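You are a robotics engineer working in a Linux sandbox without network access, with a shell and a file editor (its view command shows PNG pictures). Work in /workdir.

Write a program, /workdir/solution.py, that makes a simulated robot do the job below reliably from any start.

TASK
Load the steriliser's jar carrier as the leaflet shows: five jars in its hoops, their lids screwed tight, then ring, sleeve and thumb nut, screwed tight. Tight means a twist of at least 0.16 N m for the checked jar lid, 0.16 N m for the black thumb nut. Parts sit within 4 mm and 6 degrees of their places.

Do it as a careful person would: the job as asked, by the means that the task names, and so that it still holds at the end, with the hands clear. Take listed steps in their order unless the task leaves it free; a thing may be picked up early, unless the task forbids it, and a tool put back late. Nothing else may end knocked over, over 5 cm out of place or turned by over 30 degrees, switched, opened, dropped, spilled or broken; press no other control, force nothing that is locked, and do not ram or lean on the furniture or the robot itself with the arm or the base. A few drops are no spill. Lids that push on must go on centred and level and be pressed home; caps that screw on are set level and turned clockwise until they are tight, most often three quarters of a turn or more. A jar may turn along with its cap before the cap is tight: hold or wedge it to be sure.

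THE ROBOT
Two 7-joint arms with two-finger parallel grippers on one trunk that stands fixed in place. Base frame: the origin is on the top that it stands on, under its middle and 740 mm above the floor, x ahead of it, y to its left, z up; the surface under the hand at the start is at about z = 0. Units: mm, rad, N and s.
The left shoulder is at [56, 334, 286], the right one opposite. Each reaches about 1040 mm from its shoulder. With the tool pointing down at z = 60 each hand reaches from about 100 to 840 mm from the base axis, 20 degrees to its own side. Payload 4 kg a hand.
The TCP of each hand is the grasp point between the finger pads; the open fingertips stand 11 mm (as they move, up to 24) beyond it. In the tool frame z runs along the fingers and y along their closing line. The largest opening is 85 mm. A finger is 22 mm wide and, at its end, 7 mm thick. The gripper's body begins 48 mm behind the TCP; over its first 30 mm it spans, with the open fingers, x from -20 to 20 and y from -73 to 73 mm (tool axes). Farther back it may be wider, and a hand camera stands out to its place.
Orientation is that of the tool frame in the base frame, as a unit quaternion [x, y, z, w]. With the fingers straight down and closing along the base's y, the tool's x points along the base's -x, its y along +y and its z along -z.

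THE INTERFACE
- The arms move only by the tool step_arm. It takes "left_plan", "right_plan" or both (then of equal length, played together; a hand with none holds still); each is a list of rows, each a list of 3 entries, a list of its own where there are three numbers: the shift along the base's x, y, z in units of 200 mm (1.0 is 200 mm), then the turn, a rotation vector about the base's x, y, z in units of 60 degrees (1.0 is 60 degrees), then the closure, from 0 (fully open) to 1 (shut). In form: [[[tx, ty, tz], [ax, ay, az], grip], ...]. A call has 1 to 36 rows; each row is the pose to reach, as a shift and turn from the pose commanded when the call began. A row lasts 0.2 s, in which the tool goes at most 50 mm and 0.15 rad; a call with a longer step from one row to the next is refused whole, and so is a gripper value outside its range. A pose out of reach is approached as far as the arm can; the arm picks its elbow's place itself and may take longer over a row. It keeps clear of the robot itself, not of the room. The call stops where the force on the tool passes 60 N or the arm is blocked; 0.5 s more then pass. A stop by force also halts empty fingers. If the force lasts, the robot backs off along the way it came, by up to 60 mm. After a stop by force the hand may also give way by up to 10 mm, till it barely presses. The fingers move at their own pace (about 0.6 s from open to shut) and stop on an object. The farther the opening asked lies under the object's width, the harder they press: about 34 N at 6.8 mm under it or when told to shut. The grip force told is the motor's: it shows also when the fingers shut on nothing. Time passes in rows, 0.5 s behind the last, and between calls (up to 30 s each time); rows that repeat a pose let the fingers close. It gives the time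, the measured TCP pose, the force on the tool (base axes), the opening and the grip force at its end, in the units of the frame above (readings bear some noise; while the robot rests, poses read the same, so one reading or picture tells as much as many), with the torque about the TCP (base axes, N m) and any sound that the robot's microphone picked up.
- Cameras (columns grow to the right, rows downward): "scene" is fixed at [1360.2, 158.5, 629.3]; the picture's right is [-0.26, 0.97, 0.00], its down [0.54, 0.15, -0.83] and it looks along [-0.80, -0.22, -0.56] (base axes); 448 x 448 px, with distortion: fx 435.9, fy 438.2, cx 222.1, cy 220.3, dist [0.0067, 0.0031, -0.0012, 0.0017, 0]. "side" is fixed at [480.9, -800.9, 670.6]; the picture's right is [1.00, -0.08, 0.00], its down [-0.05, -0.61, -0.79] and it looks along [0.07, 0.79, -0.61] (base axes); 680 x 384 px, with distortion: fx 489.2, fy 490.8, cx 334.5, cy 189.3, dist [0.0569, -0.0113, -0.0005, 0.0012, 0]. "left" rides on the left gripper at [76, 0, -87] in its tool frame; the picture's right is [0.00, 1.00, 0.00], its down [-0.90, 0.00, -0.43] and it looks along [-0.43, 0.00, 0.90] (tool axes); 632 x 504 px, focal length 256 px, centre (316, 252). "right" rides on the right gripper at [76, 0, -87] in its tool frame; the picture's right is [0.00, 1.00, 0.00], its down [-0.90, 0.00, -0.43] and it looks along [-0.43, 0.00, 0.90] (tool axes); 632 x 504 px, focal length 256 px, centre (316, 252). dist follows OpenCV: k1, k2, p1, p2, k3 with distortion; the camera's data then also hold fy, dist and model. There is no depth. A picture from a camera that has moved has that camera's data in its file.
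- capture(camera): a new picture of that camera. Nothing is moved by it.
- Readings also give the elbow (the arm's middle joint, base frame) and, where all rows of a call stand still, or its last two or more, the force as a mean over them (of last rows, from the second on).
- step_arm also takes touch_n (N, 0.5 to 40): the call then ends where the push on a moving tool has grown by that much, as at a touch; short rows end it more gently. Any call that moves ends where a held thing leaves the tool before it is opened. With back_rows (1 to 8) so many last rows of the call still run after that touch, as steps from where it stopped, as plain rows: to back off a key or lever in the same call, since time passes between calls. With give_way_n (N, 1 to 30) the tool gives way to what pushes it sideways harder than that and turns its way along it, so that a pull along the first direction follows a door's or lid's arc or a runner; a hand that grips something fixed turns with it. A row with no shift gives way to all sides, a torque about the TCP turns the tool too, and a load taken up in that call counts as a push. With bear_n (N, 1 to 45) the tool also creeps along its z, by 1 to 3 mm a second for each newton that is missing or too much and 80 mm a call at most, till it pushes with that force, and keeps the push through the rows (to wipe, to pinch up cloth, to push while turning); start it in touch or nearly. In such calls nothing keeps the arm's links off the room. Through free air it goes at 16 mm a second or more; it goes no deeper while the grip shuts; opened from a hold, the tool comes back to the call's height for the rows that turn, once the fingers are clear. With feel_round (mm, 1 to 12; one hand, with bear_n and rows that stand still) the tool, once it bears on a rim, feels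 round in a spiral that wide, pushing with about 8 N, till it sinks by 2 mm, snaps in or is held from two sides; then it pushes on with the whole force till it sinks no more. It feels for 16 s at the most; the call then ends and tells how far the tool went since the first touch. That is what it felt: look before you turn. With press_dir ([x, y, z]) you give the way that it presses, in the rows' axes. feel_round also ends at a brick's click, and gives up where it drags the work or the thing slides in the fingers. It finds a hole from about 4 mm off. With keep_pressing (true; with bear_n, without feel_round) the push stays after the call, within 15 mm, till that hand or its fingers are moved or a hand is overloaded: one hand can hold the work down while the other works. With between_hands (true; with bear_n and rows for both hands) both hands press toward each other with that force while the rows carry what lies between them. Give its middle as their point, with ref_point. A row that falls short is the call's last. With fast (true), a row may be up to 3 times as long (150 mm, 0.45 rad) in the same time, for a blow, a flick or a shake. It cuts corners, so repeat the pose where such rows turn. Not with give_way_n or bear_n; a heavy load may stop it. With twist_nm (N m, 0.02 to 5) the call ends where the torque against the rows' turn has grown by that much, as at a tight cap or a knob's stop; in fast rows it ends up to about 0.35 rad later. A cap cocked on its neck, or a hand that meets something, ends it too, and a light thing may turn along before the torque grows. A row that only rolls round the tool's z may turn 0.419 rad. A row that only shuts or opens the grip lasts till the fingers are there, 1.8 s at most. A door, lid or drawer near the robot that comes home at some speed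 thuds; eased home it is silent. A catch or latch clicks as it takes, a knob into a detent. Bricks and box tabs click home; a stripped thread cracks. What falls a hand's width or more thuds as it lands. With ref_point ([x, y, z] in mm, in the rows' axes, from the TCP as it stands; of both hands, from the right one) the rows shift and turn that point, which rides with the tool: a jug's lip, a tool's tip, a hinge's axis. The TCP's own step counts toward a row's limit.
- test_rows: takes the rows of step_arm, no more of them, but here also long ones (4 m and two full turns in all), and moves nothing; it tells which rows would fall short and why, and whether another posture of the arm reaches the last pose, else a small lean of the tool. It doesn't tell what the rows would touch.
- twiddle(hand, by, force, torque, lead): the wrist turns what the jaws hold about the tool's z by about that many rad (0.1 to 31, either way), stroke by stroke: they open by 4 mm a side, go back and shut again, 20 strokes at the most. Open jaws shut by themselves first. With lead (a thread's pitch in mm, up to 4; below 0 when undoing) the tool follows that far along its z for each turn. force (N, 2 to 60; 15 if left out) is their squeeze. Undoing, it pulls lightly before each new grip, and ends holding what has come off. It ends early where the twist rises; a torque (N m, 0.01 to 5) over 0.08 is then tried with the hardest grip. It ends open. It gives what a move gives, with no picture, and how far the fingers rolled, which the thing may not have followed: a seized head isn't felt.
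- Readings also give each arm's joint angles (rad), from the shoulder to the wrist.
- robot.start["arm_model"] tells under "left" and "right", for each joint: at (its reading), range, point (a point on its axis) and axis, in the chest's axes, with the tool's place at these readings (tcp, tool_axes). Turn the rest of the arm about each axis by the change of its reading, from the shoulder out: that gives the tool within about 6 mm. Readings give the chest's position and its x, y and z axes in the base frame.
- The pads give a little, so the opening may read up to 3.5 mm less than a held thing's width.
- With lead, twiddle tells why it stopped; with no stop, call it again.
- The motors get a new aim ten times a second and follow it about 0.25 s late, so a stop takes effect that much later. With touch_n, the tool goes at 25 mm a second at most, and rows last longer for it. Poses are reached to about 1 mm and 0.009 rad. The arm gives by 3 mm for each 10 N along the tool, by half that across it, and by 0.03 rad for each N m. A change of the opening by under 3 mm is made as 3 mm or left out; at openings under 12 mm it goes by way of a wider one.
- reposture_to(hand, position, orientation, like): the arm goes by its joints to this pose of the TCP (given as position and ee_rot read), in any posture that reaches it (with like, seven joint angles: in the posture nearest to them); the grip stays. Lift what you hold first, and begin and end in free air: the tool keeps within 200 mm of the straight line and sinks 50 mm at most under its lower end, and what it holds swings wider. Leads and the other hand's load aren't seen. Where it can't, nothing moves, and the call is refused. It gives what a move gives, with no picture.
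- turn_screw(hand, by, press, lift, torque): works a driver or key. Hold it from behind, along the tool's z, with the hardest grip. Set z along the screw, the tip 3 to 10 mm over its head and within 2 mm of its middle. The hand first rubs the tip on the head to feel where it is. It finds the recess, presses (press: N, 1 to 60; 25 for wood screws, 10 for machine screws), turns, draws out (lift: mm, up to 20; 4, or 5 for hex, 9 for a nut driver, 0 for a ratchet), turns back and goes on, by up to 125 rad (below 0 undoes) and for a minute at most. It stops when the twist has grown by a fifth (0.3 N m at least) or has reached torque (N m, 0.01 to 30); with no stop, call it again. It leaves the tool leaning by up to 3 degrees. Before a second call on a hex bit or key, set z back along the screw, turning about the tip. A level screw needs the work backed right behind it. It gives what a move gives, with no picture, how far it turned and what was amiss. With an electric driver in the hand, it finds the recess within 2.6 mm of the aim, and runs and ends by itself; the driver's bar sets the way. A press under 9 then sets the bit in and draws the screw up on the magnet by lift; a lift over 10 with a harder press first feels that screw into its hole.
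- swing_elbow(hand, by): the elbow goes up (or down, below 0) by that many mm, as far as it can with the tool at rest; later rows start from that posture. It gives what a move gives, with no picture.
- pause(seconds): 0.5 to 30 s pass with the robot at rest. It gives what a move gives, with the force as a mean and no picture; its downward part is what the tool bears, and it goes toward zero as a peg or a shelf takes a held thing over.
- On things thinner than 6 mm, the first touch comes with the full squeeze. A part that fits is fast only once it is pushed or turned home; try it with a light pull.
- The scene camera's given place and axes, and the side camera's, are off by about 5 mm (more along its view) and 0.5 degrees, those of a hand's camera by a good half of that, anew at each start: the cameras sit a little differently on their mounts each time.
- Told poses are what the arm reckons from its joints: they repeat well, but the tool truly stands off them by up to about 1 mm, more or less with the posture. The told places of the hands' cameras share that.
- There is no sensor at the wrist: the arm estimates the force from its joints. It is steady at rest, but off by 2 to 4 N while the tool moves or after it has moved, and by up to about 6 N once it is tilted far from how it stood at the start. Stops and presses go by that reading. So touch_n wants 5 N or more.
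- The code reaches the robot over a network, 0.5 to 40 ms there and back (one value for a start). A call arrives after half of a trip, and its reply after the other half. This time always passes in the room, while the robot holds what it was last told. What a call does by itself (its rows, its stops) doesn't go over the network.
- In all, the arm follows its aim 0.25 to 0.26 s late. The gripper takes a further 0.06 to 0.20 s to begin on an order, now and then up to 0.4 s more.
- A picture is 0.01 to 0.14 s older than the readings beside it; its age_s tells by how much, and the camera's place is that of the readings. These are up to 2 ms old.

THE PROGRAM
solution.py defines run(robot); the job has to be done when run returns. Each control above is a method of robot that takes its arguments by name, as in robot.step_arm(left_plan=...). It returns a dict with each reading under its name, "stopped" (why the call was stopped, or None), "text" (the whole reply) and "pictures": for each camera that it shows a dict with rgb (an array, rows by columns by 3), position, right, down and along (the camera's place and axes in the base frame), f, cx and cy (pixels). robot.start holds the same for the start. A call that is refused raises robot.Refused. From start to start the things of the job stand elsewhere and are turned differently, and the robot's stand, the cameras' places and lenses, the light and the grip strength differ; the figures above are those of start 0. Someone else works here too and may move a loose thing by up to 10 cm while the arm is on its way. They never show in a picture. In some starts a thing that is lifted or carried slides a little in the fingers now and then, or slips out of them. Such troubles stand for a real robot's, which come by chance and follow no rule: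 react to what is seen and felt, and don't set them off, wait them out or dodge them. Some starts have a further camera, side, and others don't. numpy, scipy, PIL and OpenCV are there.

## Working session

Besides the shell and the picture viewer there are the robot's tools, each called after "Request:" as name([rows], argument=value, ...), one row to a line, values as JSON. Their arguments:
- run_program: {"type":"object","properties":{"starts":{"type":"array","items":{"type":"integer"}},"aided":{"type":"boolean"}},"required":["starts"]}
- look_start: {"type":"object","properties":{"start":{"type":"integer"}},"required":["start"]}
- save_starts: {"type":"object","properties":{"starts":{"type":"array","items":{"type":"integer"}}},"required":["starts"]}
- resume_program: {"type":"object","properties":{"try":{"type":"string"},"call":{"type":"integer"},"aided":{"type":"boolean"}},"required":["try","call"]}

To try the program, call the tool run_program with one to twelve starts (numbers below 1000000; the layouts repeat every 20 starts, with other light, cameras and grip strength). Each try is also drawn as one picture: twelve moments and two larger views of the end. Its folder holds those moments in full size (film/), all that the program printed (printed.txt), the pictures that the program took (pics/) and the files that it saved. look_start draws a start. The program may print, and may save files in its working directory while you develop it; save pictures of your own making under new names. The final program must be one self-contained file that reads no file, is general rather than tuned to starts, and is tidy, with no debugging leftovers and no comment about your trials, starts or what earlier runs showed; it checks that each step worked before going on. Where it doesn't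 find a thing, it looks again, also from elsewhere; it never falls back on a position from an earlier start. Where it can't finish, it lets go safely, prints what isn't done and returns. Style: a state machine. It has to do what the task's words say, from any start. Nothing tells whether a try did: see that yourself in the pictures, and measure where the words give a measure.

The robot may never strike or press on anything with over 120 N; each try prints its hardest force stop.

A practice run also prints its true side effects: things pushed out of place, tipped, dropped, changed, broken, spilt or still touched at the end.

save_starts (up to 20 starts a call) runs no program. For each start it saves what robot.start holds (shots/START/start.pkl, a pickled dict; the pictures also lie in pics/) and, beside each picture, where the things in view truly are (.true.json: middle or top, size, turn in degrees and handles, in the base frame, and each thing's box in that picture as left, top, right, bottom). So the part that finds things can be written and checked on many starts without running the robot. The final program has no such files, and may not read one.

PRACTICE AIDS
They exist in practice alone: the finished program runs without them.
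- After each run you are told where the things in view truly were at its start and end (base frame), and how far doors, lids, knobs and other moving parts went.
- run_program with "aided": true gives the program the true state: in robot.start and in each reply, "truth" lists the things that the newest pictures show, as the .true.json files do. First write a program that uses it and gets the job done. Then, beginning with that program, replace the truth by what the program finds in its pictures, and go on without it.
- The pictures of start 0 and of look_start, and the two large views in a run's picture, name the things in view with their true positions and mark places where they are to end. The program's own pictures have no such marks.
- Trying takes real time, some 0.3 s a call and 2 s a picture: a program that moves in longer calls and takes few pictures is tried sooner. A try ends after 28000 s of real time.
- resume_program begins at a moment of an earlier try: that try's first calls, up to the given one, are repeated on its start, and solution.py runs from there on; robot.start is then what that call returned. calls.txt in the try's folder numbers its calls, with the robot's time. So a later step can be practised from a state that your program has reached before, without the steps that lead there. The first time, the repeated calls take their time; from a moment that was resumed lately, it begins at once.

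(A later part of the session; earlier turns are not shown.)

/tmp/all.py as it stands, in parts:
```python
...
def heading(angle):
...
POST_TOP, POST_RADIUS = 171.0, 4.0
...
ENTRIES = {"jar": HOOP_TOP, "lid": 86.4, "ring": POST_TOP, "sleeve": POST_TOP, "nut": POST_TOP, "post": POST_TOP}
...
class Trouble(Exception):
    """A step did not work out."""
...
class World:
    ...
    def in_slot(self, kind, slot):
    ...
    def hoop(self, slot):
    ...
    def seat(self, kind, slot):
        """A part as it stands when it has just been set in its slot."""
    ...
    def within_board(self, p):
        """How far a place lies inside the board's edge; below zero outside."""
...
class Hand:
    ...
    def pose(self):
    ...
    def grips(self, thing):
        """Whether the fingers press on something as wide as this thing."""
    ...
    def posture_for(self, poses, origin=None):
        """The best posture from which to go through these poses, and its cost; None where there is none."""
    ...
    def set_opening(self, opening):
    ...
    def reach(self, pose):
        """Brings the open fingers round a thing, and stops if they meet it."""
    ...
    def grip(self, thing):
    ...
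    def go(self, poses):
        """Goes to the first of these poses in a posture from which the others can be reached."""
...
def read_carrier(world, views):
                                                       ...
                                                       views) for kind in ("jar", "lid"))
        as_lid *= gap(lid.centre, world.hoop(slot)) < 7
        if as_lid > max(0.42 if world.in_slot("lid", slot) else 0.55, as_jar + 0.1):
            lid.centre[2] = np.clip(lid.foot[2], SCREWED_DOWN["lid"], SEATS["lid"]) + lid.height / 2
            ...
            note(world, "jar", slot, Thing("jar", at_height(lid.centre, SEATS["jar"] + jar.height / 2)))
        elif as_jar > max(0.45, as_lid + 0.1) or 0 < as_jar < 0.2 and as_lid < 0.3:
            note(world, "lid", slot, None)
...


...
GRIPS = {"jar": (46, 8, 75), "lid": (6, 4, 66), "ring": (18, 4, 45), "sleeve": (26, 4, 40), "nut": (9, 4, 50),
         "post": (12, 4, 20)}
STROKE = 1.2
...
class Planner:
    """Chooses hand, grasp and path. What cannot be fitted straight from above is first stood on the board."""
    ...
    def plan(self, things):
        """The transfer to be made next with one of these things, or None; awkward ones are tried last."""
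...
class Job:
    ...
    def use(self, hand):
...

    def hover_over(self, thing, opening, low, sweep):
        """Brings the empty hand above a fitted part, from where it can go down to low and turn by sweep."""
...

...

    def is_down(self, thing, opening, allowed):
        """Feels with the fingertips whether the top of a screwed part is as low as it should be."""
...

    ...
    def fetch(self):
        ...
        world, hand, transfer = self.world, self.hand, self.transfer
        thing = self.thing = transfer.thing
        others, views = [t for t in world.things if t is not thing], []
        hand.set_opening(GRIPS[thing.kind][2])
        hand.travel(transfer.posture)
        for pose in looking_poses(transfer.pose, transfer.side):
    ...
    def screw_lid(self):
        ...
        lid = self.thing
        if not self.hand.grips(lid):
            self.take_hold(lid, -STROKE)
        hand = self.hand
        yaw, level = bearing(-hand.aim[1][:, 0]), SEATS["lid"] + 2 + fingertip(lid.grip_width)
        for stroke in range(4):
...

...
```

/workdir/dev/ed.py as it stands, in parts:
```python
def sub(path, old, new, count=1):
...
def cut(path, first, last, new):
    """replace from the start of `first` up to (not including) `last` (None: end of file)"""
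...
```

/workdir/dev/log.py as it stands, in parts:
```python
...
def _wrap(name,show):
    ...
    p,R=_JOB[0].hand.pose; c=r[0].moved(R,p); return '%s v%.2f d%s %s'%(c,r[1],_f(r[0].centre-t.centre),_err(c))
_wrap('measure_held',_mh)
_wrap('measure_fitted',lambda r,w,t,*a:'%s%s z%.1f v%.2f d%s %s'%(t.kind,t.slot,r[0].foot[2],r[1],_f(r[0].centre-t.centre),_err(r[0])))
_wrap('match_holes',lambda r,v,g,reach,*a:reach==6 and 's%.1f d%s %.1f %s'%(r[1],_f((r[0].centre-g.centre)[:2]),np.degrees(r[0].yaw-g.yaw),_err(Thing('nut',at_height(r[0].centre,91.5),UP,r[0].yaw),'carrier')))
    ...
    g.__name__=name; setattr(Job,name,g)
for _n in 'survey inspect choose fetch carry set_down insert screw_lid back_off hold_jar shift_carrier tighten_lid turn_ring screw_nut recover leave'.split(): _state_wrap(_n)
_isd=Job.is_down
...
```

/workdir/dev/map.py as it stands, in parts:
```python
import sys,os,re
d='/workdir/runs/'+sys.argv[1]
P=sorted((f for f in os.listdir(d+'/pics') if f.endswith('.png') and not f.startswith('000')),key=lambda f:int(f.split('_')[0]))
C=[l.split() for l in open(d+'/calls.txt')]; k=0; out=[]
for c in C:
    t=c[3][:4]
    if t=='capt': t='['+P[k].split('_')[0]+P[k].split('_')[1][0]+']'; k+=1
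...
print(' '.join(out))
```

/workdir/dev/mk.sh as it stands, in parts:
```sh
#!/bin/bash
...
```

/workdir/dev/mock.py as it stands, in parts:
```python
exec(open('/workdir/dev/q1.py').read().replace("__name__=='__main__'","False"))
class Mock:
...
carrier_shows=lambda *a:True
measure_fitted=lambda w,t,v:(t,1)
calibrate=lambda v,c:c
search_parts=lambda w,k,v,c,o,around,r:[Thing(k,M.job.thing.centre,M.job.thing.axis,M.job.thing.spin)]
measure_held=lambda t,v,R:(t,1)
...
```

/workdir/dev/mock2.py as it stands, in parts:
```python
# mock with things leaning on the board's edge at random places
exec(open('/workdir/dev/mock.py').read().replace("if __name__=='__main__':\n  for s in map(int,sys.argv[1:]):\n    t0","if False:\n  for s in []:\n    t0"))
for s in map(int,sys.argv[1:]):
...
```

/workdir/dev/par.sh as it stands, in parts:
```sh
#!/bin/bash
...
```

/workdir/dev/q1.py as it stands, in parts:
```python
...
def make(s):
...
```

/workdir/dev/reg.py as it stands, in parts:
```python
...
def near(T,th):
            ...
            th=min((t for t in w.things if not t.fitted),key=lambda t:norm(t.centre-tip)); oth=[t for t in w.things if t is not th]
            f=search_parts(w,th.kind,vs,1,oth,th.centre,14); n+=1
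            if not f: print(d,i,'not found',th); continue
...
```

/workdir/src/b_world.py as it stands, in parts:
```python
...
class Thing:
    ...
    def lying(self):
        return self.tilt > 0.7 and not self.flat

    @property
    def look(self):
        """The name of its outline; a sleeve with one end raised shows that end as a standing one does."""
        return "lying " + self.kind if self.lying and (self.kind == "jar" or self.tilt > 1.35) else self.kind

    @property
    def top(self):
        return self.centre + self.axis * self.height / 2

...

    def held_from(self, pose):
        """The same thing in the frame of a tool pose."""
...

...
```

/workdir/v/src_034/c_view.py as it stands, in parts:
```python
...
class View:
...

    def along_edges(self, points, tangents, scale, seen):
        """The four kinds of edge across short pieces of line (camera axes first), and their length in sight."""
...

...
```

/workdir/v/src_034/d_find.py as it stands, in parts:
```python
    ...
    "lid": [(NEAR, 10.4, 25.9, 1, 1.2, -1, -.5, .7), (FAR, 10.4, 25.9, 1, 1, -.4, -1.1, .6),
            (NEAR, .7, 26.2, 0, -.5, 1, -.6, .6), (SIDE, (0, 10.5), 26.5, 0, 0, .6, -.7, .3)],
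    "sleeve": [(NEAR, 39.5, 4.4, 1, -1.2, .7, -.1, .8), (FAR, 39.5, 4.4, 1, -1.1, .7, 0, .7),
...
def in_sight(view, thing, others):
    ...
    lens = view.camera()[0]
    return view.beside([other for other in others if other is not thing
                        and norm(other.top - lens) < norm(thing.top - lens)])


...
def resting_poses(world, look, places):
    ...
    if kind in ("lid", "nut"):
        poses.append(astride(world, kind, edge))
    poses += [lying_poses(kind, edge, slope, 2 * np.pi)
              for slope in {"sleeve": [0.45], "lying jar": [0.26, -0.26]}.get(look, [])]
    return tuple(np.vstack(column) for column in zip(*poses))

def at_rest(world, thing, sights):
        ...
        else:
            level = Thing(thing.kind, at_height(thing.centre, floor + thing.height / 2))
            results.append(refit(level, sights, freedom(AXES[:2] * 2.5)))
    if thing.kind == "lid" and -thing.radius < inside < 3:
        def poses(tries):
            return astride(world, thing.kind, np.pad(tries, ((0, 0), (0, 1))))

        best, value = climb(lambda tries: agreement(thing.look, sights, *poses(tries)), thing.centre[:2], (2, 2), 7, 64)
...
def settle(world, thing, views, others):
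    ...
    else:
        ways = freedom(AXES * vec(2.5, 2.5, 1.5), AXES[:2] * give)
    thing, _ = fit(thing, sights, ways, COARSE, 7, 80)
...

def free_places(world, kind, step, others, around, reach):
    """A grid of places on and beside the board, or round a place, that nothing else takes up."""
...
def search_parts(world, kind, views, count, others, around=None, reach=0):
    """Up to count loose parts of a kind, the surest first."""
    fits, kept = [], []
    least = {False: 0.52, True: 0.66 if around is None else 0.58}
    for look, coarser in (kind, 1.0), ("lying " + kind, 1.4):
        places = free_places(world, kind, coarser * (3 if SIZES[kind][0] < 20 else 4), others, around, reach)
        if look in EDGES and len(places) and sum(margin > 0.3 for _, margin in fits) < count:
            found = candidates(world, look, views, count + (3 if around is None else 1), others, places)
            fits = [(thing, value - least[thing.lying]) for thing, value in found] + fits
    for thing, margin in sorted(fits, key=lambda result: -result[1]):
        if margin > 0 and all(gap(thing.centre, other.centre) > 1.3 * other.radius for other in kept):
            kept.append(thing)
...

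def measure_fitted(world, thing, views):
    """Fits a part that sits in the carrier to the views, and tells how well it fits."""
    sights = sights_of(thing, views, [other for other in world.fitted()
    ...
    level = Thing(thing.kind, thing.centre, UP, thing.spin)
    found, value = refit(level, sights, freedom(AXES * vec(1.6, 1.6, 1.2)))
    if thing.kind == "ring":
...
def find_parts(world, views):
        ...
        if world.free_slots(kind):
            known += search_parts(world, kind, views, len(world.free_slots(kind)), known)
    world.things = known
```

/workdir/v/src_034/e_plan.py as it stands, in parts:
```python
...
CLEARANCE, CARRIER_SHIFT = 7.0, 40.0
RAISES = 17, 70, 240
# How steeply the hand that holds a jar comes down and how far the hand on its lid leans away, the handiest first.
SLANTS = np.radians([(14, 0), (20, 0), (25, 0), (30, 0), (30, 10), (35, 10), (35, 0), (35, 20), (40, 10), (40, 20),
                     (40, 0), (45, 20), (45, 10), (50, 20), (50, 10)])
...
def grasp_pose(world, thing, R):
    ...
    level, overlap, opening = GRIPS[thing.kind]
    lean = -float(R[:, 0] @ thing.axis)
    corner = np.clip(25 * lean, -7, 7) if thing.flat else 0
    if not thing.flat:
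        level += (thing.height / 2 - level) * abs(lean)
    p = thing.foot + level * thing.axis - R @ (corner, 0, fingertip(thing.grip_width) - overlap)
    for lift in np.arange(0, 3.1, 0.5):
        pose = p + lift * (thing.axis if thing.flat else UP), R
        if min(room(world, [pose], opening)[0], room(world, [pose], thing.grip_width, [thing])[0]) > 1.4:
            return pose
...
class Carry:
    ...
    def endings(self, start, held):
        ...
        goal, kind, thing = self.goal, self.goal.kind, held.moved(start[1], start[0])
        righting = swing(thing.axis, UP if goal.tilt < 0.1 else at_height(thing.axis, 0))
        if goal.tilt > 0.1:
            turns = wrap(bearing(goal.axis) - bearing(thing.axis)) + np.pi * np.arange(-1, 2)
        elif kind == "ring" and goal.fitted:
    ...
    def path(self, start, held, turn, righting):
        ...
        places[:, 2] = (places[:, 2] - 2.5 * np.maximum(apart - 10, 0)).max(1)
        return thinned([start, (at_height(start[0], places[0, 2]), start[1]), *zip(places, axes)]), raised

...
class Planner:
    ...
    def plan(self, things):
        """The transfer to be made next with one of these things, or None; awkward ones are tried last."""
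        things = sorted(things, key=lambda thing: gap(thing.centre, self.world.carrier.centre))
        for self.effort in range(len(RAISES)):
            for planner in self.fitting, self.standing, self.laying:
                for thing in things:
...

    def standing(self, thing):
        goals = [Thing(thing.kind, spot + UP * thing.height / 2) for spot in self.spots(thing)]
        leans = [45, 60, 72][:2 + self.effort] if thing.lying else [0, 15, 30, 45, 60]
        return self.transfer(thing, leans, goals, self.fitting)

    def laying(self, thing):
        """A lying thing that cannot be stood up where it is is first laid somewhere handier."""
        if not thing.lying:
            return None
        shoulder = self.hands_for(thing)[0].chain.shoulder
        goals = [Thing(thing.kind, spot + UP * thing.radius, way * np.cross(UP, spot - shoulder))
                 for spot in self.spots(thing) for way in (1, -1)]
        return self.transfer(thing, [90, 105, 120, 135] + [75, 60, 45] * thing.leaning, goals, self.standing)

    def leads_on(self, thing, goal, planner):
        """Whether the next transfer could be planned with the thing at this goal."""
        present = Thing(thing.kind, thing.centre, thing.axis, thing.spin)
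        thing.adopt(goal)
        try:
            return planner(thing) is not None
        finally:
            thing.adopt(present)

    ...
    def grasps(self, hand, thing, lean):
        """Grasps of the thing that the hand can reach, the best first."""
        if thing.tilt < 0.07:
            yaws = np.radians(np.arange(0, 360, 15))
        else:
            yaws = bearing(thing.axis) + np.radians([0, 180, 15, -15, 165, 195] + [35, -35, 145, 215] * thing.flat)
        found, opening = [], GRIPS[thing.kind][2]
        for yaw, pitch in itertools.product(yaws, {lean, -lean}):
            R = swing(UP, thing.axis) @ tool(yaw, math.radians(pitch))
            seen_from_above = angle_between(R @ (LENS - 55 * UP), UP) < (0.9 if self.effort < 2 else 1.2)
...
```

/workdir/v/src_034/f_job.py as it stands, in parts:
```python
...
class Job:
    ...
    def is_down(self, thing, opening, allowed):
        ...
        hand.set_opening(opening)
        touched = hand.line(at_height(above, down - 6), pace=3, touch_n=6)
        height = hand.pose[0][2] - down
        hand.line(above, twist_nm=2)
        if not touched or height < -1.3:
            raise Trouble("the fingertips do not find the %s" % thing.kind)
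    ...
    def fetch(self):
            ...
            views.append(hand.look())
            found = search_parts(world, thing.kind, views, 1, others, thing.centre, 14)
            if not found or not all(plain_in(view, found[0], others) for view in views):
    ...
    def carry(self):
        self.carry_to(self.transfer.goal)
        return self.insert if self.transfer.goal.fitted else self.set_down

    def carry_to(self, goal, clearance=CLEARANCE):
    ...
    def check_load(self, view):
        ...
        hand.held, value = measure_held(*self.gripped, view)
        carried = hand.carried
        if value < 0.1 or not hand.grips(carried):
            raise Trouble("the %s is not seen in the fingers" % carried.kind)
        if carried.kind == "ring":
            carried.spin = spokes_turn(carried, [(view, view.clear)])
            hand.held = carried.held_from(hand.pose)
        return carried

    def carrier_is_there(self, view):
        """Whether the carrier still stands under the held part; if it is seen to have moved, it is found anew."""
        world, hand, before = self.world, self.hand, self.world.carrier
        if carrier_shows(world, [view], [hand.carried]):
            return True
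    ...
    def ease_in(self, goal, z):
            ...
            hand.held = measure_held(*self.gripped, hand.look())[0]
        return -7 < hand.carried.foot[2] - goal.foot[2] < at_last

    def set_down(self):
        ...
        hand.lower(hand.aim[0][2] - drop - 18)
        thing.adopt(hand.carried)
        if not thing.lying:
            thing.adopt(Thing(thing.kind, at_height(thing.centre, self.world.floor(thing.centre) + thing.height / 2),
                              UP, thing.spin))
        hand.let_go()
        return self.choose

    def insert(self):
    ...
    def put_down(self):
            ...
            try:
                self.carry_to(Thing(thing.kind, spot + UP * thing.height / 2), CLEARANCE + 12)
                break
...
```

```bash
cd /workdir; cat > dev/edit36.py <<'E'
exec(open('/workdir/dev/ed.py').read())
# ---- things
sub(B,'''        return self.tilt > 0.7 and not self.flat
''','''        return self.tilt > 0.7 and not self.flat

    @property
    def overturned(self):
        return self.tilt > 2.1 and self.flat

    @property
    def sense(self):
        return -1 if self.overturned else 1
''')
sub(B,'''    def held_from(self, pose):''','''    def levelled(self, floor):
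        """The same thing standing on a floor with the end that is lower now."""
        return Thing(self.kind, at_height(self.centre, floor + self.height / 2), self.sense * UP, self.spin)

    def held_from(self, pose):''')
# ---- finder
sub(D,'''            (NEAR, .7, 26.2, 0, -.5, 1, -.6, .6), (SIDE, (0, 10.5), 26.5, 0, 0, .6, -.7, .3)],''',
'''            (NEAR, .7, 26.2, 1, -.5, 1, -.6, .6), (SIDE, (0, 10.5), 26.5, 0, 0, .6, -.7, .3),
            (NEAR, 10.4, 26, -1, .5, -1.3, .9, .8), (NEAR, 0, 26.6, -1, -.7, -.3, .5, .4),
            (FAR, 0, 25.8, -1, .4, -1.1, 1, .5), (FAR, 0, 23.9, -1, 1.1, -.6, .5, .5)],''')
sub(D,'''    return view.beside([other for other in others if other is not thing
                        and norm(other.top - lens) < norm(thing.top - lens)])''',
'''    return view.beside([other for other in others if norm(other.top - lens) < norm(thing.top - lens) - 12])''')
sub(D,'''        poses.append(astride(world, kind, edge))
''','''        poses.append(astride(world, kind, edge))
    if kind == "lid":
        poses += [(centres, -axes) for centres, axes in poses]
''')
sub(D,'''            level = Thing(thing.kind, at_height(thing.centre, floor + thing.height / 2))
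            results.append(refit(level, sights, freedom(AXES[:2] * 2.5)))''',
'''            results.append(refit(thing.levelled(floor), sights, freedom(AXES[:2] * 2.5)))''')
sub(D,'''            return astride(world, thing.kind, np.pad(tries, ((0, 0), (0, 1))))
''','''            centres, axes = astride(world, thing.kind, np.pad(tries, ((0, 0), (0, 1))))
            return centres, thing.sense * axes
''')
sub(D,'''ways = freedom(AXES * vec(2.5, 2.5, 1.5), AXES[:2] * give)''','''ways = freedom(AXES * vec(2.5, 2.5, 1.5), np.array(across(thing.axis)) * give)''')
cut(D,'def free_places(','def measure_fitted(','''def free_places(world, kind, step, others, near=None):
    """A grid of places on and beside the board, or near a thing, that nothing else takes up."""
    half = (540, 290) if near is None else (14, 14)
    places = np.stack(np.meshgrid(*(np.arange(-h, h, step) for h in half), [0.0]), -1).reshape(-1, 3)
    places = world.board.to_base(places + (0, 20, 0)) if near is None else places + at_height(near.centre, 0)
    free = (world.leaflet_distance(places + UP * 10) > 0) & (places[:, 0] > 40)
    for centre, radius in footprints(world, others):
        free &= np.linalg.norm(places[:, :2] - centre[:2], axis=1) > radius + 0.5 * min(SIZES[kind])
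    return places[free]


def search_parts(world, kind, views, count, others, near=None):
    """Up to count loose parts of a kind, the surest first; near tells where one is believed to be."""
    fits, kept = [] if near is None else [settle(world, near, views, others)], []
    least = {False: 0.52, True: 0.66 if near is None else 0.58}
    for look, coarser in (kind, 1.0), ("lying " + kind, 1.4):
        places = free_places(world, kind, coarser * (3 if SIZES[kind][0] < 20 else 4), others, near)
        plain = near is not None and look == kind or sum(value > 0.82 for _, value in fits) < count
        if look in EDGES and len(places) and plain:
            fits = candidates(world, look, views, count + (3 if near is None else 1), others, places) + fits
    for thing, value in sorted(fits, key=lambda result: least[result[0].lying] - result[1]):
        if value > least[thing.lying] and all(gap(thing.centre, other.centre) > 1.3 * other.radius for other in kept):
            kept.append(thing)
    return kept[:count]


def stray_lid(world, views, others):
    """A lid that rests on or against something, at any tilt, looked for where most views show red; or None."""
    places = np.stack(np.meshgrid(np.arange(-540, 540, 8), np.arange(-270, 310, 8), np.arange(12, 112, 8)), -1)
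    places = world.board.to_base(places.reshape(-1, 3))
    places = places[world.leaflet_distance(places) > 5]
    lids = [other for other in others if other.kind == "lid"]
    redness = sum(sample(view.redness() * view.beside(lids), *view.project(places).T[..., None])[:, 0] for view in views)
    axes = Rotation.random(150, random_state=0).apply(UP)
    around = np.array(list(itertools.product((-7, 0, 7), repeat=3)))
    fits = []
    for place in peaks(places, redness, 25, 5):
        centres, tried = np.repeat(place + around, len(axes), axis=0), np.tile(axes, (len(around), 1))
        values = agreement("lid", sights_of(Thing("lid", place), views, others), centres, tried, COARSE)
        fits += [settle(world, Thing("lid", centres[i], tried[i]), views, others) for i in np.argsort(-values)[:3]]
    lid, value = max(fits, key=lambda result: result[1])
    return lid if value > 0.6 and all(norm(lid.centre - other.centre) > 20 for other in lids) else None


''')
sub(D,'''def measure_fitted(world, thing, views):
    """Fits a part that sits in the carrier to the views, and tells how well it fits."""''',
'''def measure_fitted(world, thing, views, turns=()):
    """Fits a part that sits in the carrier to the views, level unless turns are allowed; tells how well it fits."""''')
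sub(D,'freedom(AXES * vec(1.6, 1.6, 1.2)))','freedom(AXES * vec(1.6, 1.6, 1.2), turns))')
sub(D,'''            known += search_parts(world, kind, views, len(world.free_slots(kind)), known)
''','''            known += search_parts(world, kind, views, len(world.free_slots(kind)), known)
    while sum(thing.kind == "lid" for thing in known) < COUNTS["lid"] and (lid := stray_lid(world, views, known)):
        known.append(lid)
''')
sub(C,'''    def along_edges(''','''    def redness(self):
        """How thickly the lids' red lies round each pixel."""
        red, green, blue = np.moveaxis(blur(self.rgb, 1), -1, 0)
        plainly = (red - 2 * green + blue > 0.12 * (red + green + blue) + 8).astype(np.float32)
        return blur(cv2.morphologyEx(plainly, cv2.MORPH_CLOSE, np.ones((11, 11))), 8)

    def along_edges(''')
# ---- planner
sub(E,'''    lean = -float(R[:, 0] @ thing.axis)
''','''    axis = thing.sense * thing.axis
    lean = -float(R[:, 0] @ axis)
''')
sub(E,'''    p = thing.foot + level * thing.axis - R @ (corner, 0, fingertip(thing.grip_width) - overlap)
''','''    p = thing.centre + (level - thing.height / 2) * axis - R @ (corner, 0, fingertip(thing.grip_width) - overlap)
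    skip = [thing] + [t for t in world.fitted() if gap(t.centre, thing.centre) < t.radius]
''')
sub(E,'''(thing.axis if thing.flat else UP), R
        if min(room(world, [pose], opening)[0], room(world, [pose], thing.grip_width, [thing])[0]) > 1.4:''',
'''(axis if thing.flat else UP), R
        if min(room(world, [pose], opening)[0], room(world, [pose], thing.grip_width, skip)[0]) > 1.4:''')
sub(E,'''        righting = swing(thing.axis, UP if goal.tilt < 0.1 else at_height(thing.axis, 0))
        if goal.tilt > 0.1:
''','''        aside = thing.axis if goal.lying else np.cross(thing.axis, np.cross(thing.axis, start[1][:, 2]))
        righting = swing(thing.axis, math.cos(goal.tilt) * UP + math.sin(goal.tilt) * unit(at_height(aside, 0)))
        if goal.lying:
''')
sub(E,'''        return thinned([start, (at_height(start[0], places[0, 2]), start[1]), *zip(places, axes)]), raised''',
'''        lifted = at_height(start[0], places[0, 2]), start[1]
        return thinned([start, lifted]) + thinned([lifted, *zip(places, axes)]), raised''')
sub(E,'''        things = sorted(things, key=lambda thing: gap(thing.centre, self.world.carrier.centre))
        for self.effort in range(len(RAISES)):
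            for planner in self.fitting, self.standing, self.laying:''',
'''        on_the_jars = [thing for thing in things if thing.centre[2] > SEATS["lid"]]
        things = sorted(on_the_jars or things, key=lambda thing: gap(thing.centre, self.world.carrier.centre))
        for self.effort in range(len(RAISES)):
            for planner in self.fitting, self.standing, self.laying:''')
cut(E,'    def standing(self, thing):','    def leads_on(','''    def standing(self, thing):
        """A thing that lies on its top is swung round as far as the hand can go, and falls the rest of the way."""
        if thing.overturned:
            goals = [Thing(thing.kind, spot + UP * TOPPLING_HEIGHT, TOPPLING_AXIS) for spot in self.spots(thing)]
            return self.transfer(thing, [70, 60, 55], goals, None)
        goals = [Thing(thing.kind, spot + UP * thing.height / 2) for spot in self.spots(thing)]
        leans = [45, 60, 72][:2 + self.effort] if thing.lying else [0, 15, 30, 45, 60]
        return self.transfer(thing, leans, goals, self.fitting)

    def laying(self, thing):
        """A thing that cannot be stood up where it is is first laid somewhere handier."""
        if thing.overturned:
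            goals = [Thing(thing.kind, spot + UP * thing.height / 2, -UP) for spot in self.spots(thing)]
            return self.transfer(thing, [0, 15, 30, 45], goals, self.standing)
        if not thing.lying:
            return None
        shoulder = self.hands_for(thing)[0].chain.shoulder
        goals = [Thing(thing.kind, spot + UP * thing.radius, way * np.cross(UP, spot - shoulder))
                 for spot in self.spots(thing) for way in (1, -1)]
        return self.transfer(thing, [90, 105, 120, 135] + [75, 60, 45] * thing.leaning, goals, self.standing)

''')
sub(E,'''RAISES = 17, 70, 240
''','''RAISES = 17, 70, 240
TOPPLING_AXIS, TOPPLING_HEIGHT = vec(0.87, 0, 0.5), 40.0
''')
sub(E,'''        if thing.tilt < 0.07:
            yaws = np.radians(np.arange(0, 360, 15))
        else:
            yaws = bearing(thing.axis) + np''','''        axis = thing.sense * thing.axis
        if angle_between(axis, UP) < 0.07:
            yaws = np.radians(np.arange(0, 360, 15))
        else:
            yaws = bearing(axis) + np''')
sub(E,'R = swing(UP, thing.axis) @ tool(yaw, math.radians(pitch))','R = swing(UP, axis) @ tool(yaw, math.radians(pitch))')
# ---- job
sub(F,'found = search_parts(world, thing.kind, views, 1, others, thing.centre, 14)','found = search_parts(world, thing.kind, views, 1, others, thing)')
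sub(F,'''        touched = hand.line(at_height(above, down - 6), pace=3, touch_n=6)''','''        hand.line(at_height(above, down - 6), pace=3, touch_n=6)''')
sub(F,'if not touched or height < -1.3:','if height < -1.3:')
sub(F,'''        self.carry_to(self.transfer.goal)
        return self.insert if self.transfer.goal.fitted else self.set_down
''','''        goal = self.transfer.goal
        self.carry_to(goal)
        return self.insert if goal.fitted else self.topple if goal.leaning else self.set_down
''')
sub(F,'''        return -7 < hand.carried.foot[2] - goal.foot[2] < at_last''','''        return hand.carried.tilt < 0.1 and -7 < hand.carried.foot[2] - goal.foot[2] < at_last''')
sub(F,'''        thing.adopt(hand.carried)
        if not thing.lying:
            thing.adopt(Thing(thing.kind, at_height(thing.centre, self.world.floor(thing.centre) + thing.height / 2),
                              UP, thing.spin))
        hand.let_go()
        return self.choose
''','''        carried = hand.carried
        thing.adopt(carried if carried.lying else carried.levelled(self.world.floor(carried.centre)))
        hand.let_go()
        return self.choose

    def topple(self):
        """Lets a part that is nearly turned over fall on its foot, and has it looked for anew."""
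        self.world.things.remove(self.hand.load)
        self.doubt, self.searches = self.hand.carried.centre, 1
        self.hand.let_go()
        return self.survey
''')
sub(F,'self.carry_to(Thing(thing.kind, spot + UP * thing.height / 2), CLEARANCE + 12)','self.carry_to(Thing(thing.kind, spot + UP * (thing.height / 2 + 12)), CLEARANCE + 12)')
E
python3 dev/edit36.py && sed -i 's/set_down insert/set_down topple insert/' dev/log.py dev/mock.py && sed -i 's/lambda w,k,v,c,o,around,r:/lambda w,k,v,c,o,near:/' dev/mock.py && sed -i 's/1,oth,th.centre,14)/1,oth,th)/' dev/reg.py; cat dev/lib.py; python3 -V; awk 'length>120' src/*.py
```

```text
import sys,glob; sys.path.insert(0,'/workdir/dev')
from data import *
cv2.setNumThreads(1)
for _f in sorted(glob.glob('/workdir/src/*.py')): exec(compile(open(_f).read(),_f,'exec'))
Python 3.13.15
    redness = sum(sample(view.redness() * view.beside(lids), *view.project(places).T[..., None])[:, 0] for view in views)
```

```bash
cd /workdir; cat > dev/edit37.py <<'E'
exec(open('/workdir/dev/ed.py').read())
cut(D,'    fits, kept = [] if near','    for thing, value in sorted(fits','''    fits, kept = [], []
    least = {False: 0.52, True: 0.66 if near is None else 0.58}
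    for look, coarser in (kind, 1.0), ("lying " + kind, 1.4):
        places = free_places(world, kind, coarser * (3 if SIZES[kind][0] < 20 else 4), others, near)
        if look in EDGES and len(places) and sum(value > 0.82 for _, value in fits) < count:
            fits = candidates(world, look, views, count + (3 if near is None else 1), others, places) + fits
    if near is not None:
        fits.append(settle(world, near, views, others))
''')
sub(D,'''    redness = sum(sample(view.redness() * view.beside(lids), *view.project(places).T[..., None])[:, 0] for view in views)
''','''    redness = sum(sample(view.redness() * view.beside(lids), *view.project(places).T[..., None]) for view in views)
''')
sub(D,'peaks(places, redness, 25, 5)','peaks(places, redness[:, 0], 25, 5)')
E
python3 dev/edit37.py; cat > dev/ck.py <<'E'
exec(open('/workdir/dev/rr.py').read())
np.set_printoptions(precision=2,suppress=True,linewidth=200)
RUNS=sorted(os.path.basename(d) for d in glob.glob('/workdir/v/data/03[35]*'))
out=[]
for d in RUNS[int(sys.argv[1])::2]:
    R=rrecs(d)
    for i,r in enumerate(R[:-1]):
        if r['state']=='inspect' and R[i+1]['state']=='inspect' and R[i+1]['n']==r['n']+2:
            w=rworld(r); vs=[rview(r),rview(R[i+1])]
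            if w.of('ring',True): continue
            for lid in w.of('lid',True)[-1:]:
                a,va=measure_fitted(w,lid,vs); b,vb=measure_fitted(w,lid,vs,AXES[:2]*0.1)
                out.append((np.degrees(b.tilt),vb/max(va,.01),va))
out=np.array(out); print(len(out)); print(out[np.argsort(-out[:,0])[:8]].T); print(out[np.argsort(-out[:,1])[:8]].T)
E
export OMP_NUM_THREADS=1; python3 dev/ck.py 0 > /tmp/a.txt & python3 dev/ck.py 1; wait; cat /tmp/a.txt
```

```text
73
[[7.46 6.37 5.84 5.   4.57 4.28 4.02 3.98]
 [1.01 1.1  1.04 1.08 1.06 1.06 1.06 1.06]
 [0.71 0.67 0.72 0.9  0.93 0.91 0.87 0.86]]
[[3.31 2.91 3.53 6.37 3.23 1.94 2.32 5.  ]
 [1.13 1.12 1.11 1.1  1.1  1.1  1.09 1.08]
 [0.81 0.9  0.77 0.67 0.93 0.56 0.83 0.9 ]]
90
[[9.23 8.95 7.97 7.83 6.92 6.53 6.45 5.64]
 [1.16 1.06 1.   1.02 1.22 1.1  1.06 1.09]
 [0.52 0.74 0.89 0.47 0.19 0.91 0.52 0.93]]
[[6.92 5.47 9.23 4.95 4.61 2.05 6.53 2.82]
 [1.22 1.16 1.16 1.14 1.12 1.11 1.1  1.1 ]
 [0.19 0.83 0.52 0.4  0.74 0.58 0.91 0.52]]
```

```bash
cd /workdir; cat > dev/edit38.py <<'E'
exec(open('/workdir/dev/ed.py').read())
cut(F,'    def hover_over(','    def is_down(','''    def hover_over(self, thing, sweep):
        """Brings an empty hand above a fitted part; gives the height at which it can grip that and turn it by sweep."""
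        (level, overlap, _), opening = GRIPS[thing.kind], thing.grip_width + 12
        top, low = thing.top[2] + fingertip(opening) + 12, thing.foot[2] + level - overlap + fingertip(thing.grip_width)
        skip = [t for t in self.world.fitted() if t.slot == thing.slot and gap(t.centre, thing.centre) < 10]
        skip += ["carrier"] * (ENTRIES[thing.kind] == POST_TOP)
        options = []
        for hand in self.hand, self.hand.other:
            for yaw in np.radians(np.arange(0, 360, 10)):
                poses = [(at_height(thing.centre, z), tool(yaw + turn))
                         for z, turn in ((top, 0), (low, 0), (low, sweep / 2), (low, sweep))]
                free = room(self.world, poses, opening, skip).min()
                if free > 2:
                    options.append((hand.posture_for(poses)[1] + 0.4 * max(12 - free, 0), poses))
            cost, poses = min(options, key=lambda option: option[0], default=(math.inf, None))
            if cost < math.inf:
                self.use(hand)
                hand.set_opening(opening)
                hand.go(poses)
                return low
        raise Trouble("no hand can reach the fitted %s" % thing.kind)

    def take_hold(self, thing, sweep):
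        """Grips a fitted part from above so that it can be turned by sweep."""
        low = self.hover_over(thing, sweep)
        self.hand.reach((at_height(thing.centre, low), self.hand.aim[1]))
        self.hand.grip(thing)

    def is_cocked(self, lid, sweep):
        """Looks from close by whether a lid lies askew on its jar; if so, it counts as loose again."""
        self.hover_over(lid, sweep)
        found, value = measure_fitted(self.world, lid, [self.hand.look()], AXES[:2] * 0.15)
        if value < 0.4:
            self.world.things.remove(lid)
            raise Trouble("a lid is no longer where it was")
        if found.tilt > 0.14:
            lid.adopt(found)
            lid.slot = None
            self.hand.let_go()
        return not lid.fitted

''')
sub(F,'''        if not self.hand.grips(lid):
            self.take_hold(lid, -STROKE)''','''        if not self.hand.grips(lid):
            if self.is_cocked(lid, -STROKE):
                return self.choose
            self.take_hold(lid, -STROKE)''')
sub(F,'''        thing = self.thing
        self.take_hold(thing, STROKE)''','''        thing = self.thing
        if thing.kind == "lid" and self.is_cocked(thing, STROKE):
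            return self.choose
        self.take_hold(thing, STROKE)''')
sub(D,'''        as_lid *= gap(lid.centre, world.hoop(slot)) < 7
        if as_lid > max(0.42 if world.in_slot("lid", slot) else 0.55, as_jar + 0.1):''','''        in_place = gap(lid.centre, world.hoop(slot)) < 7
        if in_place and as_lid > max(0.42 if world.in_slot("lid", slot) else 0.55, as_jar + 0.1):''')
sub(D,'elif as_jar > max(0.45, as_lid + 0.1) or','elif as_jar > max(0.45, as_lid * in_place + 0.1) or')
sub('/workdir/dev/log.py',"'%s%s z%.1f v%.2f d%s %s'%(t.kind,t.slot,r[0].foot[2],r[1],","'%s%s z%.1f t%.0f v%.2f d%s %s'%(t.kind,t.slot,r[0].foot[2],np.degrees(r[0].tilt),r[1],")
sub('/workdir/dev/log.py',"_wrap('measure_held',_mh)","_wrap('measure_held',_mh)\n_wrap('stray_lid',lambda r,*a:'%s'%r)")
sub('/workdir/dev/mock.py',"measure_fitted=lambda w,t,v:","measure_fitted=lambda w,t,v,*a:")
E
python3 dev/edit38.py; awk 'length>120' src/*.py; cat src/*.py > /tmp/all.py; python3 dev/undef.py /tmp/all.py | head; cat > dev/ov2.py <<'E'
# planning of the flip for overturned lids at many places
exec(open('/workdir/dev/q1.py').read().replace("__name__=='__main__'","False"))
rng=np.random.default_rng(1)
for s in map(int,sys.argv[1:]):
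    w,rig=make(s%20); P=Planner(rig); line='%d:'%(s%20)
    for k,j in enumerate(w.of('jar')): j.adopt(w.seat('jar',k)); j.slot=k
    lids=w.of('lid'); 
    for trial in range(4):
        lid=lids[trial]; old=Thing('lid',lid.centre,lid.axis)
        if trial<2: lid.axis=-lid.axis
        else:
            for _ in range(100):
                p=w.carrier.centre+rng.uniform(131,170)*heading(rng.uniform(0,6.3))
                if abs(w.within_board(p)+13)>15 and all(gap(p,t.centre)>t.radius+28 for t in w.things if t is not lid) and w.leaflet_distance((p+UP*10)[None])[0]>28: break
            lid.adopt(Thing('lid',p,-UP).levelled(w.floor(p)))
        t0=time.time(); tr=P.plan([lid])
        if tr is None: line+=' NOPLAN(%.0f,%.0f,%.0f)'%tuple(lid.centre)
        else: line+=' %s%s(%.0f,e%d)'%(tr.hand.side[0],'flip' if tr.goal.leaning else 'lay',np.degrees(angle_between(tr.pose[1][:,2],lid.axis)),P.effort)
        line+='[%.0fs]'%(time.time()-t0); lid.adopt(old)
    print(line,flush=True)
E
timeout 570 dev/par.sh dev/ov2.py
```

```text
UNDEFINED self in top
unused local outer hand_spheres
unused local inner hand_spheres
unused local elbow link_spheres
unused local wrist link_spheres
unused local foot link_spheres
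unused local turn between
unused local grip trace
unused local p trace
unused local R trace
0: rflip(70,e0)[0s] rflip(70,e0)[0s] rflip(70,e0)[0s] rflip(70,e0)[1s]
1: rflip(60,e0)[1s] rflip(70,e0)[0s] lflip(60,e0)[1s] rflip(70,e0)[0s]
2: rflip(60,e0)[0s] rflip(60,e0)[3s] llay(0,e0)[3s] rflip(60,e0)[2s]
3: rflip(70,e0)[0s] rflip(70,e0)[1s] llay(0,e0)[3s] rlay(0,e0)[1s]
4: rflip(70,e0)[0s] rflip(70,e0)[0s] rflip(60,e0)[0s] lflip(60,e0)[1s]
5: rflip(60,e0)[1s] rflip(70,e0)[0s] lflip(60,e0)[1s] rlay(0,e0)[22s]
6: lflip(60,e0)[4s] rlay(15,e0)[7s] rlay(15,e0)[7s] rlay(15,e0)[7s]
7: rflip(70,e0)[0s] rflip(70,e0)[0s] rflip(60,e0)[1s] rflip(60,e0)[1s]
8: rflip(60,e0)[5s] rflip(70,e0)[0s] lflip(60,e0)[1s] rflip(70,e0)[1s]
9: lflip(70,e0)[3s] lflip(70,e0)[0s] rlay(0,e0)[3s] lflip(60,e0)[2s]
10: rflip(70,e0)[0s] rflip(70,e0)[0s] lflip(60,e0)[2s] rlay(0,e0)[7s]
11: rflip(70,e0)[0s] rflip(70,e0)[0s] rflip(60,e0)[0s] lflip(60,e0)[2s]
12: rflip(60,e0)[1s] rflip(70,e0)[0s] rlay(0,e0)[3s] lflip(60,e0)[0s]
13: rflip(70,e0)[0s] rflip(60,e0)[3s] rflip(60,e0)[0s] rflip(60,e0)[2s]
14: rflip(70,e0)[0s] rflip(70,e0)[0s] lflip(70,e0)[2s] rflip(60,e0)[1s]
15: rflip(70,e0)[0s] rflip(70,e0)[0s] lflip(60,e0)[1s] rlay(0,e0)[4s]
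16: rflip(70,e0)[0s] rflip(70,e0)[0s] lflip(60,e0)[1s] lflip(60,e0)[1s]
17: rflip(70,e0)[0s] rflip(70,e0)[0s] lflip(60,e0)[0s] lflip(60,e0)[1s]
18: rflip(70,e0)[0s] rflip(70,e0)[0s] rflip(70,e0)[0s] lflip(60,e0)[1s]
19: rflip(70,e0)[0s] rflip(70,e0)[0s] rlay(0,e0)[3s] rflip(60,e0)[1s]
```

```bash
cd /workdir; sed -i 's/\[70, 60, 55\], goals, None/[65, 60, 55], goals, None/' src/e_plan.py; sed -i 's/or abs(min(np.degrees(th.tilt),180-np.degrees(th.tilt))-min(t\[.tilt.\],180-t\[.tilt.\]))>7:/or (abs(np.degrees(th.tilt)-t["tilt"]) if th.flat else abs(min(np.degrees(th.tilt),180-np.degrees(th.tilt))-min(t["tilt"],180-t["tilt"])))>7 or th.overturned:/' dev/reg2.py; export OMP_NUM_THREADS=1; python3 dev/reg2.py 0 035 > /tmp/a.txt 2>&1 & python3 dev/reg2.py 1 035 > /tmp/b.txt 2>&1; wait; cat /tmp/a.txt /tmp/b.txt | cut -c1-260
```

```text
00 0 12 carrier 0.7 things 13 7s
00 75 10 carrier 0.7 things 13 13s
00 118 10 carrier 0.4 things 13 10s
02 0 12 carrier 1.3 things 13 16s
02 65 10 carrier 1.0 things 13 15s
02 105 8 carrier 1.4 things 13 8s
02 137 10 carrier 1.4 things 13 3s
07 0 12 carrier 0.7 things 13 16s
01 0 12 carrier 0.4 things 13 21s
01 16 10 carrier 1.0 things 13 31s
01 86 10 carrier 0.6 things 13 19s
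01 104 10 carrier 0.7 things 13 18s
04 0 9 carrier 56.9 things 13 18s <__main__.Thing object at 0x7f0b088227b0> err [-1.1 -5.3  0. ] 0 <__main__.Thing object at 0x7f0b08821090> err [-1.7 -7.  -0.2] 0 <__main__.Thing object at 0x7f0b08822df0> err [-3.8 -3.6  0. ] 0 <__main__.Thing object at 0x7f0
04 9 14 carrier 0.7 things 13 32s
04 61 10 carrier 1.0 things 13 11s <__main__.Thing object at 0x7f0b08821630> err [-0.2  0.3 -0.2] 180
04 82 8 carrier 0.6 things 13 10s <__main__.Thing object at 0x7f0b08823430> err [ 0.4  0.1 -0.2] 180
04 93 10 carrier 0.7 things 13 12s <__main__.Thing object at 0x7f0b08821a90> err [-0.1  0.1 -0.2] 180
04 114 8 carrier 1.2 things 13 14s <__main__.Thing object at 0x7f0b08821770> err [ 0.6  0.4 -0.2] 180
04 126 10 carrier 1.0 things 13 11s <__main__.Thing object at 0x7f0b08823070> err [-0.5  0.3 -0.2] 180 <__main__.Thing object at 0x7f0b08822b70> err [ 0.1 -0.2 -0.2] 180
04 144 8 carrier 1.1 things 13 9s <__main__.Thing object at 0x7f0b08820b90> err [ 0.5  0.3 -0.2] 180 <__main__.Thing object at 0x7f0b08822350> err [ 0.4 -0.3 -0.2] 180
04 152 8 carrier 0.6 things 13 9s <__main__.Thing object at 0x7f0b08822d50> err [-0.3  0.2 -0.2] 180 <__main__.Thing object at 0x7f0b08822670> err [ 0.2 -0.3 -0.2] 180
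```

```bash
cd /workdir; cat > dev/stop_lids.py <<'E'

_choose=Job.choose
def _ch(self):
    w=self.world
    if not w.free_slots('lid') and all(l.screwed for l in w.of('lid',True)): print('DEV STOP: lids on'); return None
    return _choose(self)
_ch.__name__='choose'; Job.choose=_ch
E
dev/mk.sh dev/stop_lids.py
```

```text
2533 solution.py
```

Request:
resume_program(try="035_start204", call=426, aided=true)

```text
start 204: the program ran to its end; ended at 2240 s after 461 calls; force stops 0; side effects: none; picture: runs/036_start204/film.png
truly, at the start (base frame, mm): jar carrier middle [463.0, -10.0, 92.0], turned 45.0 degrees; small rillettes jar middle [331.0, -325.0, 45.0], turned 69.0 degrees; small rillettes jar middle [413.0, -284.0, 45.0], turned -54.0 degrees; small rillettes jar middle [489.0, -201.0, 45.0], turned 34.0 degrees; small rillettes jar middle [274.0, -228.0, 45.0], turned -51.0 degrees; small rillettes jar middle [281.0, -128.0, 45.0], turned 136.0 degrees; clamping ring middle [633.0, 110.0, 23.0], turned 45.0 degrees; wooden sleeve middle [779.0, 207.0, 20.0], turned 64.0 degrees; checked jar lid middle [555.0, -159.0, 17.0], turned 45.0 degrees; checked jar lid middle [615.0, -99.0, 17.0], turned 45.0 degrees; checked jar lid middle [681.0, -65.0, 17.0], turned -122.0 degrees; checked jar lid middle [752.0, 9.0, 17.0], turned -33.0 degrees; checked jar lid middle [680.0, 308.0, 5.0], turned 138.0 degrees; black thumb nut middle [795.0, 96.0, 21.0], turned 130.0 degrees; leaflet middle [242.0, 193.0, 133.0], turned 44.0 degrees; jar board middle [488.0, -35.0, 13.0], turned 45.0 degrees
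truly, at the end (base frame, mm): jar carrier middle [407.0, -30.0, 92.0], turned 43.0 degrees; small rillettes jar middle [473.0, -44.0, 53.0], turned 113.0 degrees; small rillettes jar middle [348.0, -58.0, 53.0], turned -108.0 degrees; small rillettes jar middle [441.0, 27.0, 53.0], turned -11.0 degrees; small rillettes jar middle [416.0, -95.0, 53.0], turned -145.0 degrees; small rillettes jar middle [363.0, 18.0, 53.0], turned 120.0 degrees; clamping ring middle [634.0, 110.0, 23.0], turned 45.0 degrees; wooden sleeve middle [779.0, 207.0, 20.0], turned 64.0 degrees; checked jar lid middle [286.0, -96.0, 17.0], turned -137.0 degrees; checked jar lid middle [348.0, -58.0, 83.0], turned 115.0 degrees; checked jar lid middle [416.0, -95.0, 83.0], turned 24.0 degrees; checked jar lid middle [752.0, 9.0, 17.0], turned -33.0 degrees; checked jar lid middle [673.0, 319.0, 5.0], turned 39.0 degrees; black thumb nut middle [795.0, 97.0, 21.0], turned 130.0 degrees; cheese mill presser middle [194.0, 725.0, 352.0], slid to -0.0 (shut 0.0, open 38.0); cheese mill lid middle [179.0, 740.0, 383.0], turned to -0.0 degrees (shut 0.0, open 100.0)
truly, parts that move: cheese mill presser slides from 0 (shut) to 38 (open) mm: -0 at the start, -0 to -0 on the way, -0 at the end; cheese mill lid turns from 0 (shut) to 100 (open) degrees: -0 at the start, -0 to -0 on the way, -0 at the end; nutcracker lever turns from 0 (shut) to 77 (open) degrees: 0 at the start, 0 to 0 on the way, 0 at the end
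survey: the carrier is not found
survey: the carrier is not found
survey: the carrier is not found
survey: the carrier is not found
survey: the carrier is not found
survey: the carrier is not found
survey: the carrier is not found
survey: the carrier is not found
survey: the carrier is not found
survey: the carrier is not found
survey: the carrier is not found
survey: the carrier is not found
survey: the carrier is not found
survey: the carrier is not found
survey: the carrier is not found
survey: the carrier is not found
survey: the carrier is not found
survey: the carrier is not found
survey: the carrier is not found
survey: the carrier is not found
survey: the carrier is not found
survey: the carrier is no longer where it was
survey: the carrier is not found
survey: the carrier is not found
survey: the carrier is not found
survey: the carrier is not found
survey: the carrier is not found
survey: the carrier is not found
survey: the carrier is not found
survey: the carrier is not found
Not done: 5 jar not fitted, 5 lid not fitted, 1 ring not fitted, 1 sleeve not fitted, 1 nut not fitted
```

```bash
cd /workdir; ls runs/035_start204/state_* | tr '\n' ' '; grep -l "def RESUME" dev/*.py; grep -h -A14 "def RESUME" dev/*.py | head -40; python3 dev/map.py 035_start204 436 446
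```

```text
runs/035_start204/state_101.pkl runs/035_start204/state_121.pkl runs/035_start204/state_141.pkl runs/035_start204/state_153.pkl runs/035_start204/state_173.pkl runs/035_start204/state_209.pkl runs/035_start204/state_215.pkl runs/035_start204/state_242.pkl runs/035_start204/state_278.pkl runs/035_start204/state_295.pkl runs/035_start204/state_301.pkl runs/035_start204/state_326.pkl runs/035_start204/state_332.pkl runs/035_start204/state_355.pkl runs/035_start204/state_390.pkl runs/035_start204/state_407.pkl runs/035_start204/state_445.pkl runs/035_start204/state_459.pkl runs/035_start204/state_504.pkl runs/035_start204/state_522.pkl runs/035_start204/state_539.pkl runs/035_start204/state_54.pkl runs/035_start204/state_556.pkl runs/035_start204/state_59.pkl runs/035_start204/state_80.pkl 436:868.9:repo 437:868.9:[481r] 438:876.7:repo 439:884.5:repo 440:884.5:[485r] 441:889.8:repo 442:889.8:[487r] 443:890.9:step 444:890.9:[489r] 445:904.2:repo 446:905.1:step
```

```bash
cd /workdir; cat > dev/hook.py <<'E'
# usage: hook.py runs/TRY/state_N.pkl [first state] > /tmp/hook.py
import sys,pickle,json
s=json.loads(json.dumps(pickle.load(open(sys.argv[1],'rb')),default=float))
print('''
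def RESUME(j):
    s=%r; w=j.world
    for t in s['things']:
        th=Thing(t['kind'],t['centre'],t['axis'],t['spin'],t['slot']); th.twist=0.5*t['tight']; th.screwed=bool(t['screwed']); w.things.append(th)
    for k in 'carrier','board','leaflet': setattr(w,k,Flat(*s[k]))
    w.pegs=[w.board.to_base((320,10,0))]
    for h in j.rig.hands: h.mount[:]=s['mounts'][h.side]
    j.hand=j.rig.hands[s['hand']=='right']; j.calibrated=True; j.searches=1
    global MOST_TROUBLES; MOST_TROUBLES=6
    if %r: j.start=getattr(j,%r)
'''%(s,len(sys.argv)>2,sys.argv[-1]))
E
python3 dev/hook.py runs/035_start204/state_445.pkl > /tmp/hook.py; dev/mk.sh dev/stop_lids.py /tmp/hook.py
```

```text
2545 solution.py
```

Request:
resume_program(try="035_start204", call=444, aided=true)

```text
start 204: the program ran to its end; ended at 1509 s after 315 calls; force stops 0; side effects: none; picture: runs/037_start204/film.png
truly, at the start (base frame, mm): jar carrier middle [463.0, -10.0, 92.0], turned 45.0 degrees; small rillettes jar middle [331.0, -325.0, 45.0], turned 69.0 degrees; small rillettes jar middle [413.0, -284.0, 45.0], turned -54.0 degrees; small rillettes jar middle [489.0, -201.0, 45.0], turned 34.0 degrees; small rillettes jar middle [274.0, -228.0, 45.0], turned -51.0 degrees; small rillettes jar middle [281.0, -128.0, 45.0], turned 136.0 degrees; clamping ring middle [633.0, 110.0, 23.0], turned 45.0 degrees; wooden sleeve middle [779.0, 207.0, 20.0], turned 64.0 degrees; checked jar lid middle [555.0, -159.0, 17.0], turned 45.0 degrees; checked jar lid middle [615.0, -99.0, 17.0], turned 45.0 degrees; checked jar lid middle [681.0, -65.0, 17.0], turned -122.0 degrees; checked jar lid middle [752.0, 9.0, 17.0], turned -33.0 degrees; checked jar lid middle [680.0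, 308.0, 5.0], turned 138.0 degrees; black thumb nut middle [795.0, 96.0, 21.0], turned 130.0 degrees; leaflet middle [242.0, 193.0, 133.0], turned 44.0 degrees; jar board middle [488.0, -35.0, 13.0], turned 45.0 degrees
truly, at the end (base frame, mm): jar carrier middle [407.0, -30.0, 92.0], turned 43.0 degrees; small rillettes jar middle [473.0, -43.0, 53.0], turned 30.0 degrees; small rillettes jar middle [349.0, -58.0, 53.0], turned -108.0 degrees; small rillettes jar middle [441.0, 28.0, 53.0], turned 5.0 degrees; small rillettes jar middle [416.0, -95.0, 53.0], turned -145.0 degrees; small rillettes jar middle [364.0, 19.0, 53.0], turned 41.0 degrees; clamping ring middle [634.0, 110.0, 23.0], turned 45.0 degrees; wooden sleeve middle [779.0, 207.0, 20.0], turned 64.0 degrees; checked jar lid middle [473.0, -43.0, 83.0], turned 36.0 degrees; checked jar lid middle [349.0, -58.0, 83.0], turned 114.0 degrees; checked jar lid middle [416.0, -95.0, 83.0], turned 24.0 degrees; checked jar lid middle [364.0, 19.0, 83.0], turned 98.0 degrees; checked jar lid middle [441.0, 28.0, 83.0], turned -119.0 degrees; black thumb nut middle [795.0, 97.0, 21.0], turned 130.0 degrees; jar board middle [488.0, -35.0, 13.0], turned 45.0 degrees; cheese mill lid middle [179.0, 740.0, 383.0], turned to -0.0 degrees (shut 0.0, open 100.0)
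truly, parts that move: cheese mill lid turns from 0 (shut) to 100 (open) degrees: -0 at the start, -0 to -0 on the way, -0 at the end; cheese mill crank turns from 0 (shut) to 360 (open) degrees: -0 at the start, -0 to -0 on the way, -0 at the end; nutcracker lever turns from 0 (shut) to 77 (open) degrees: 0 at the start, 0 to 0 on the way, 0 at the end
DEV STOP: lids on
```

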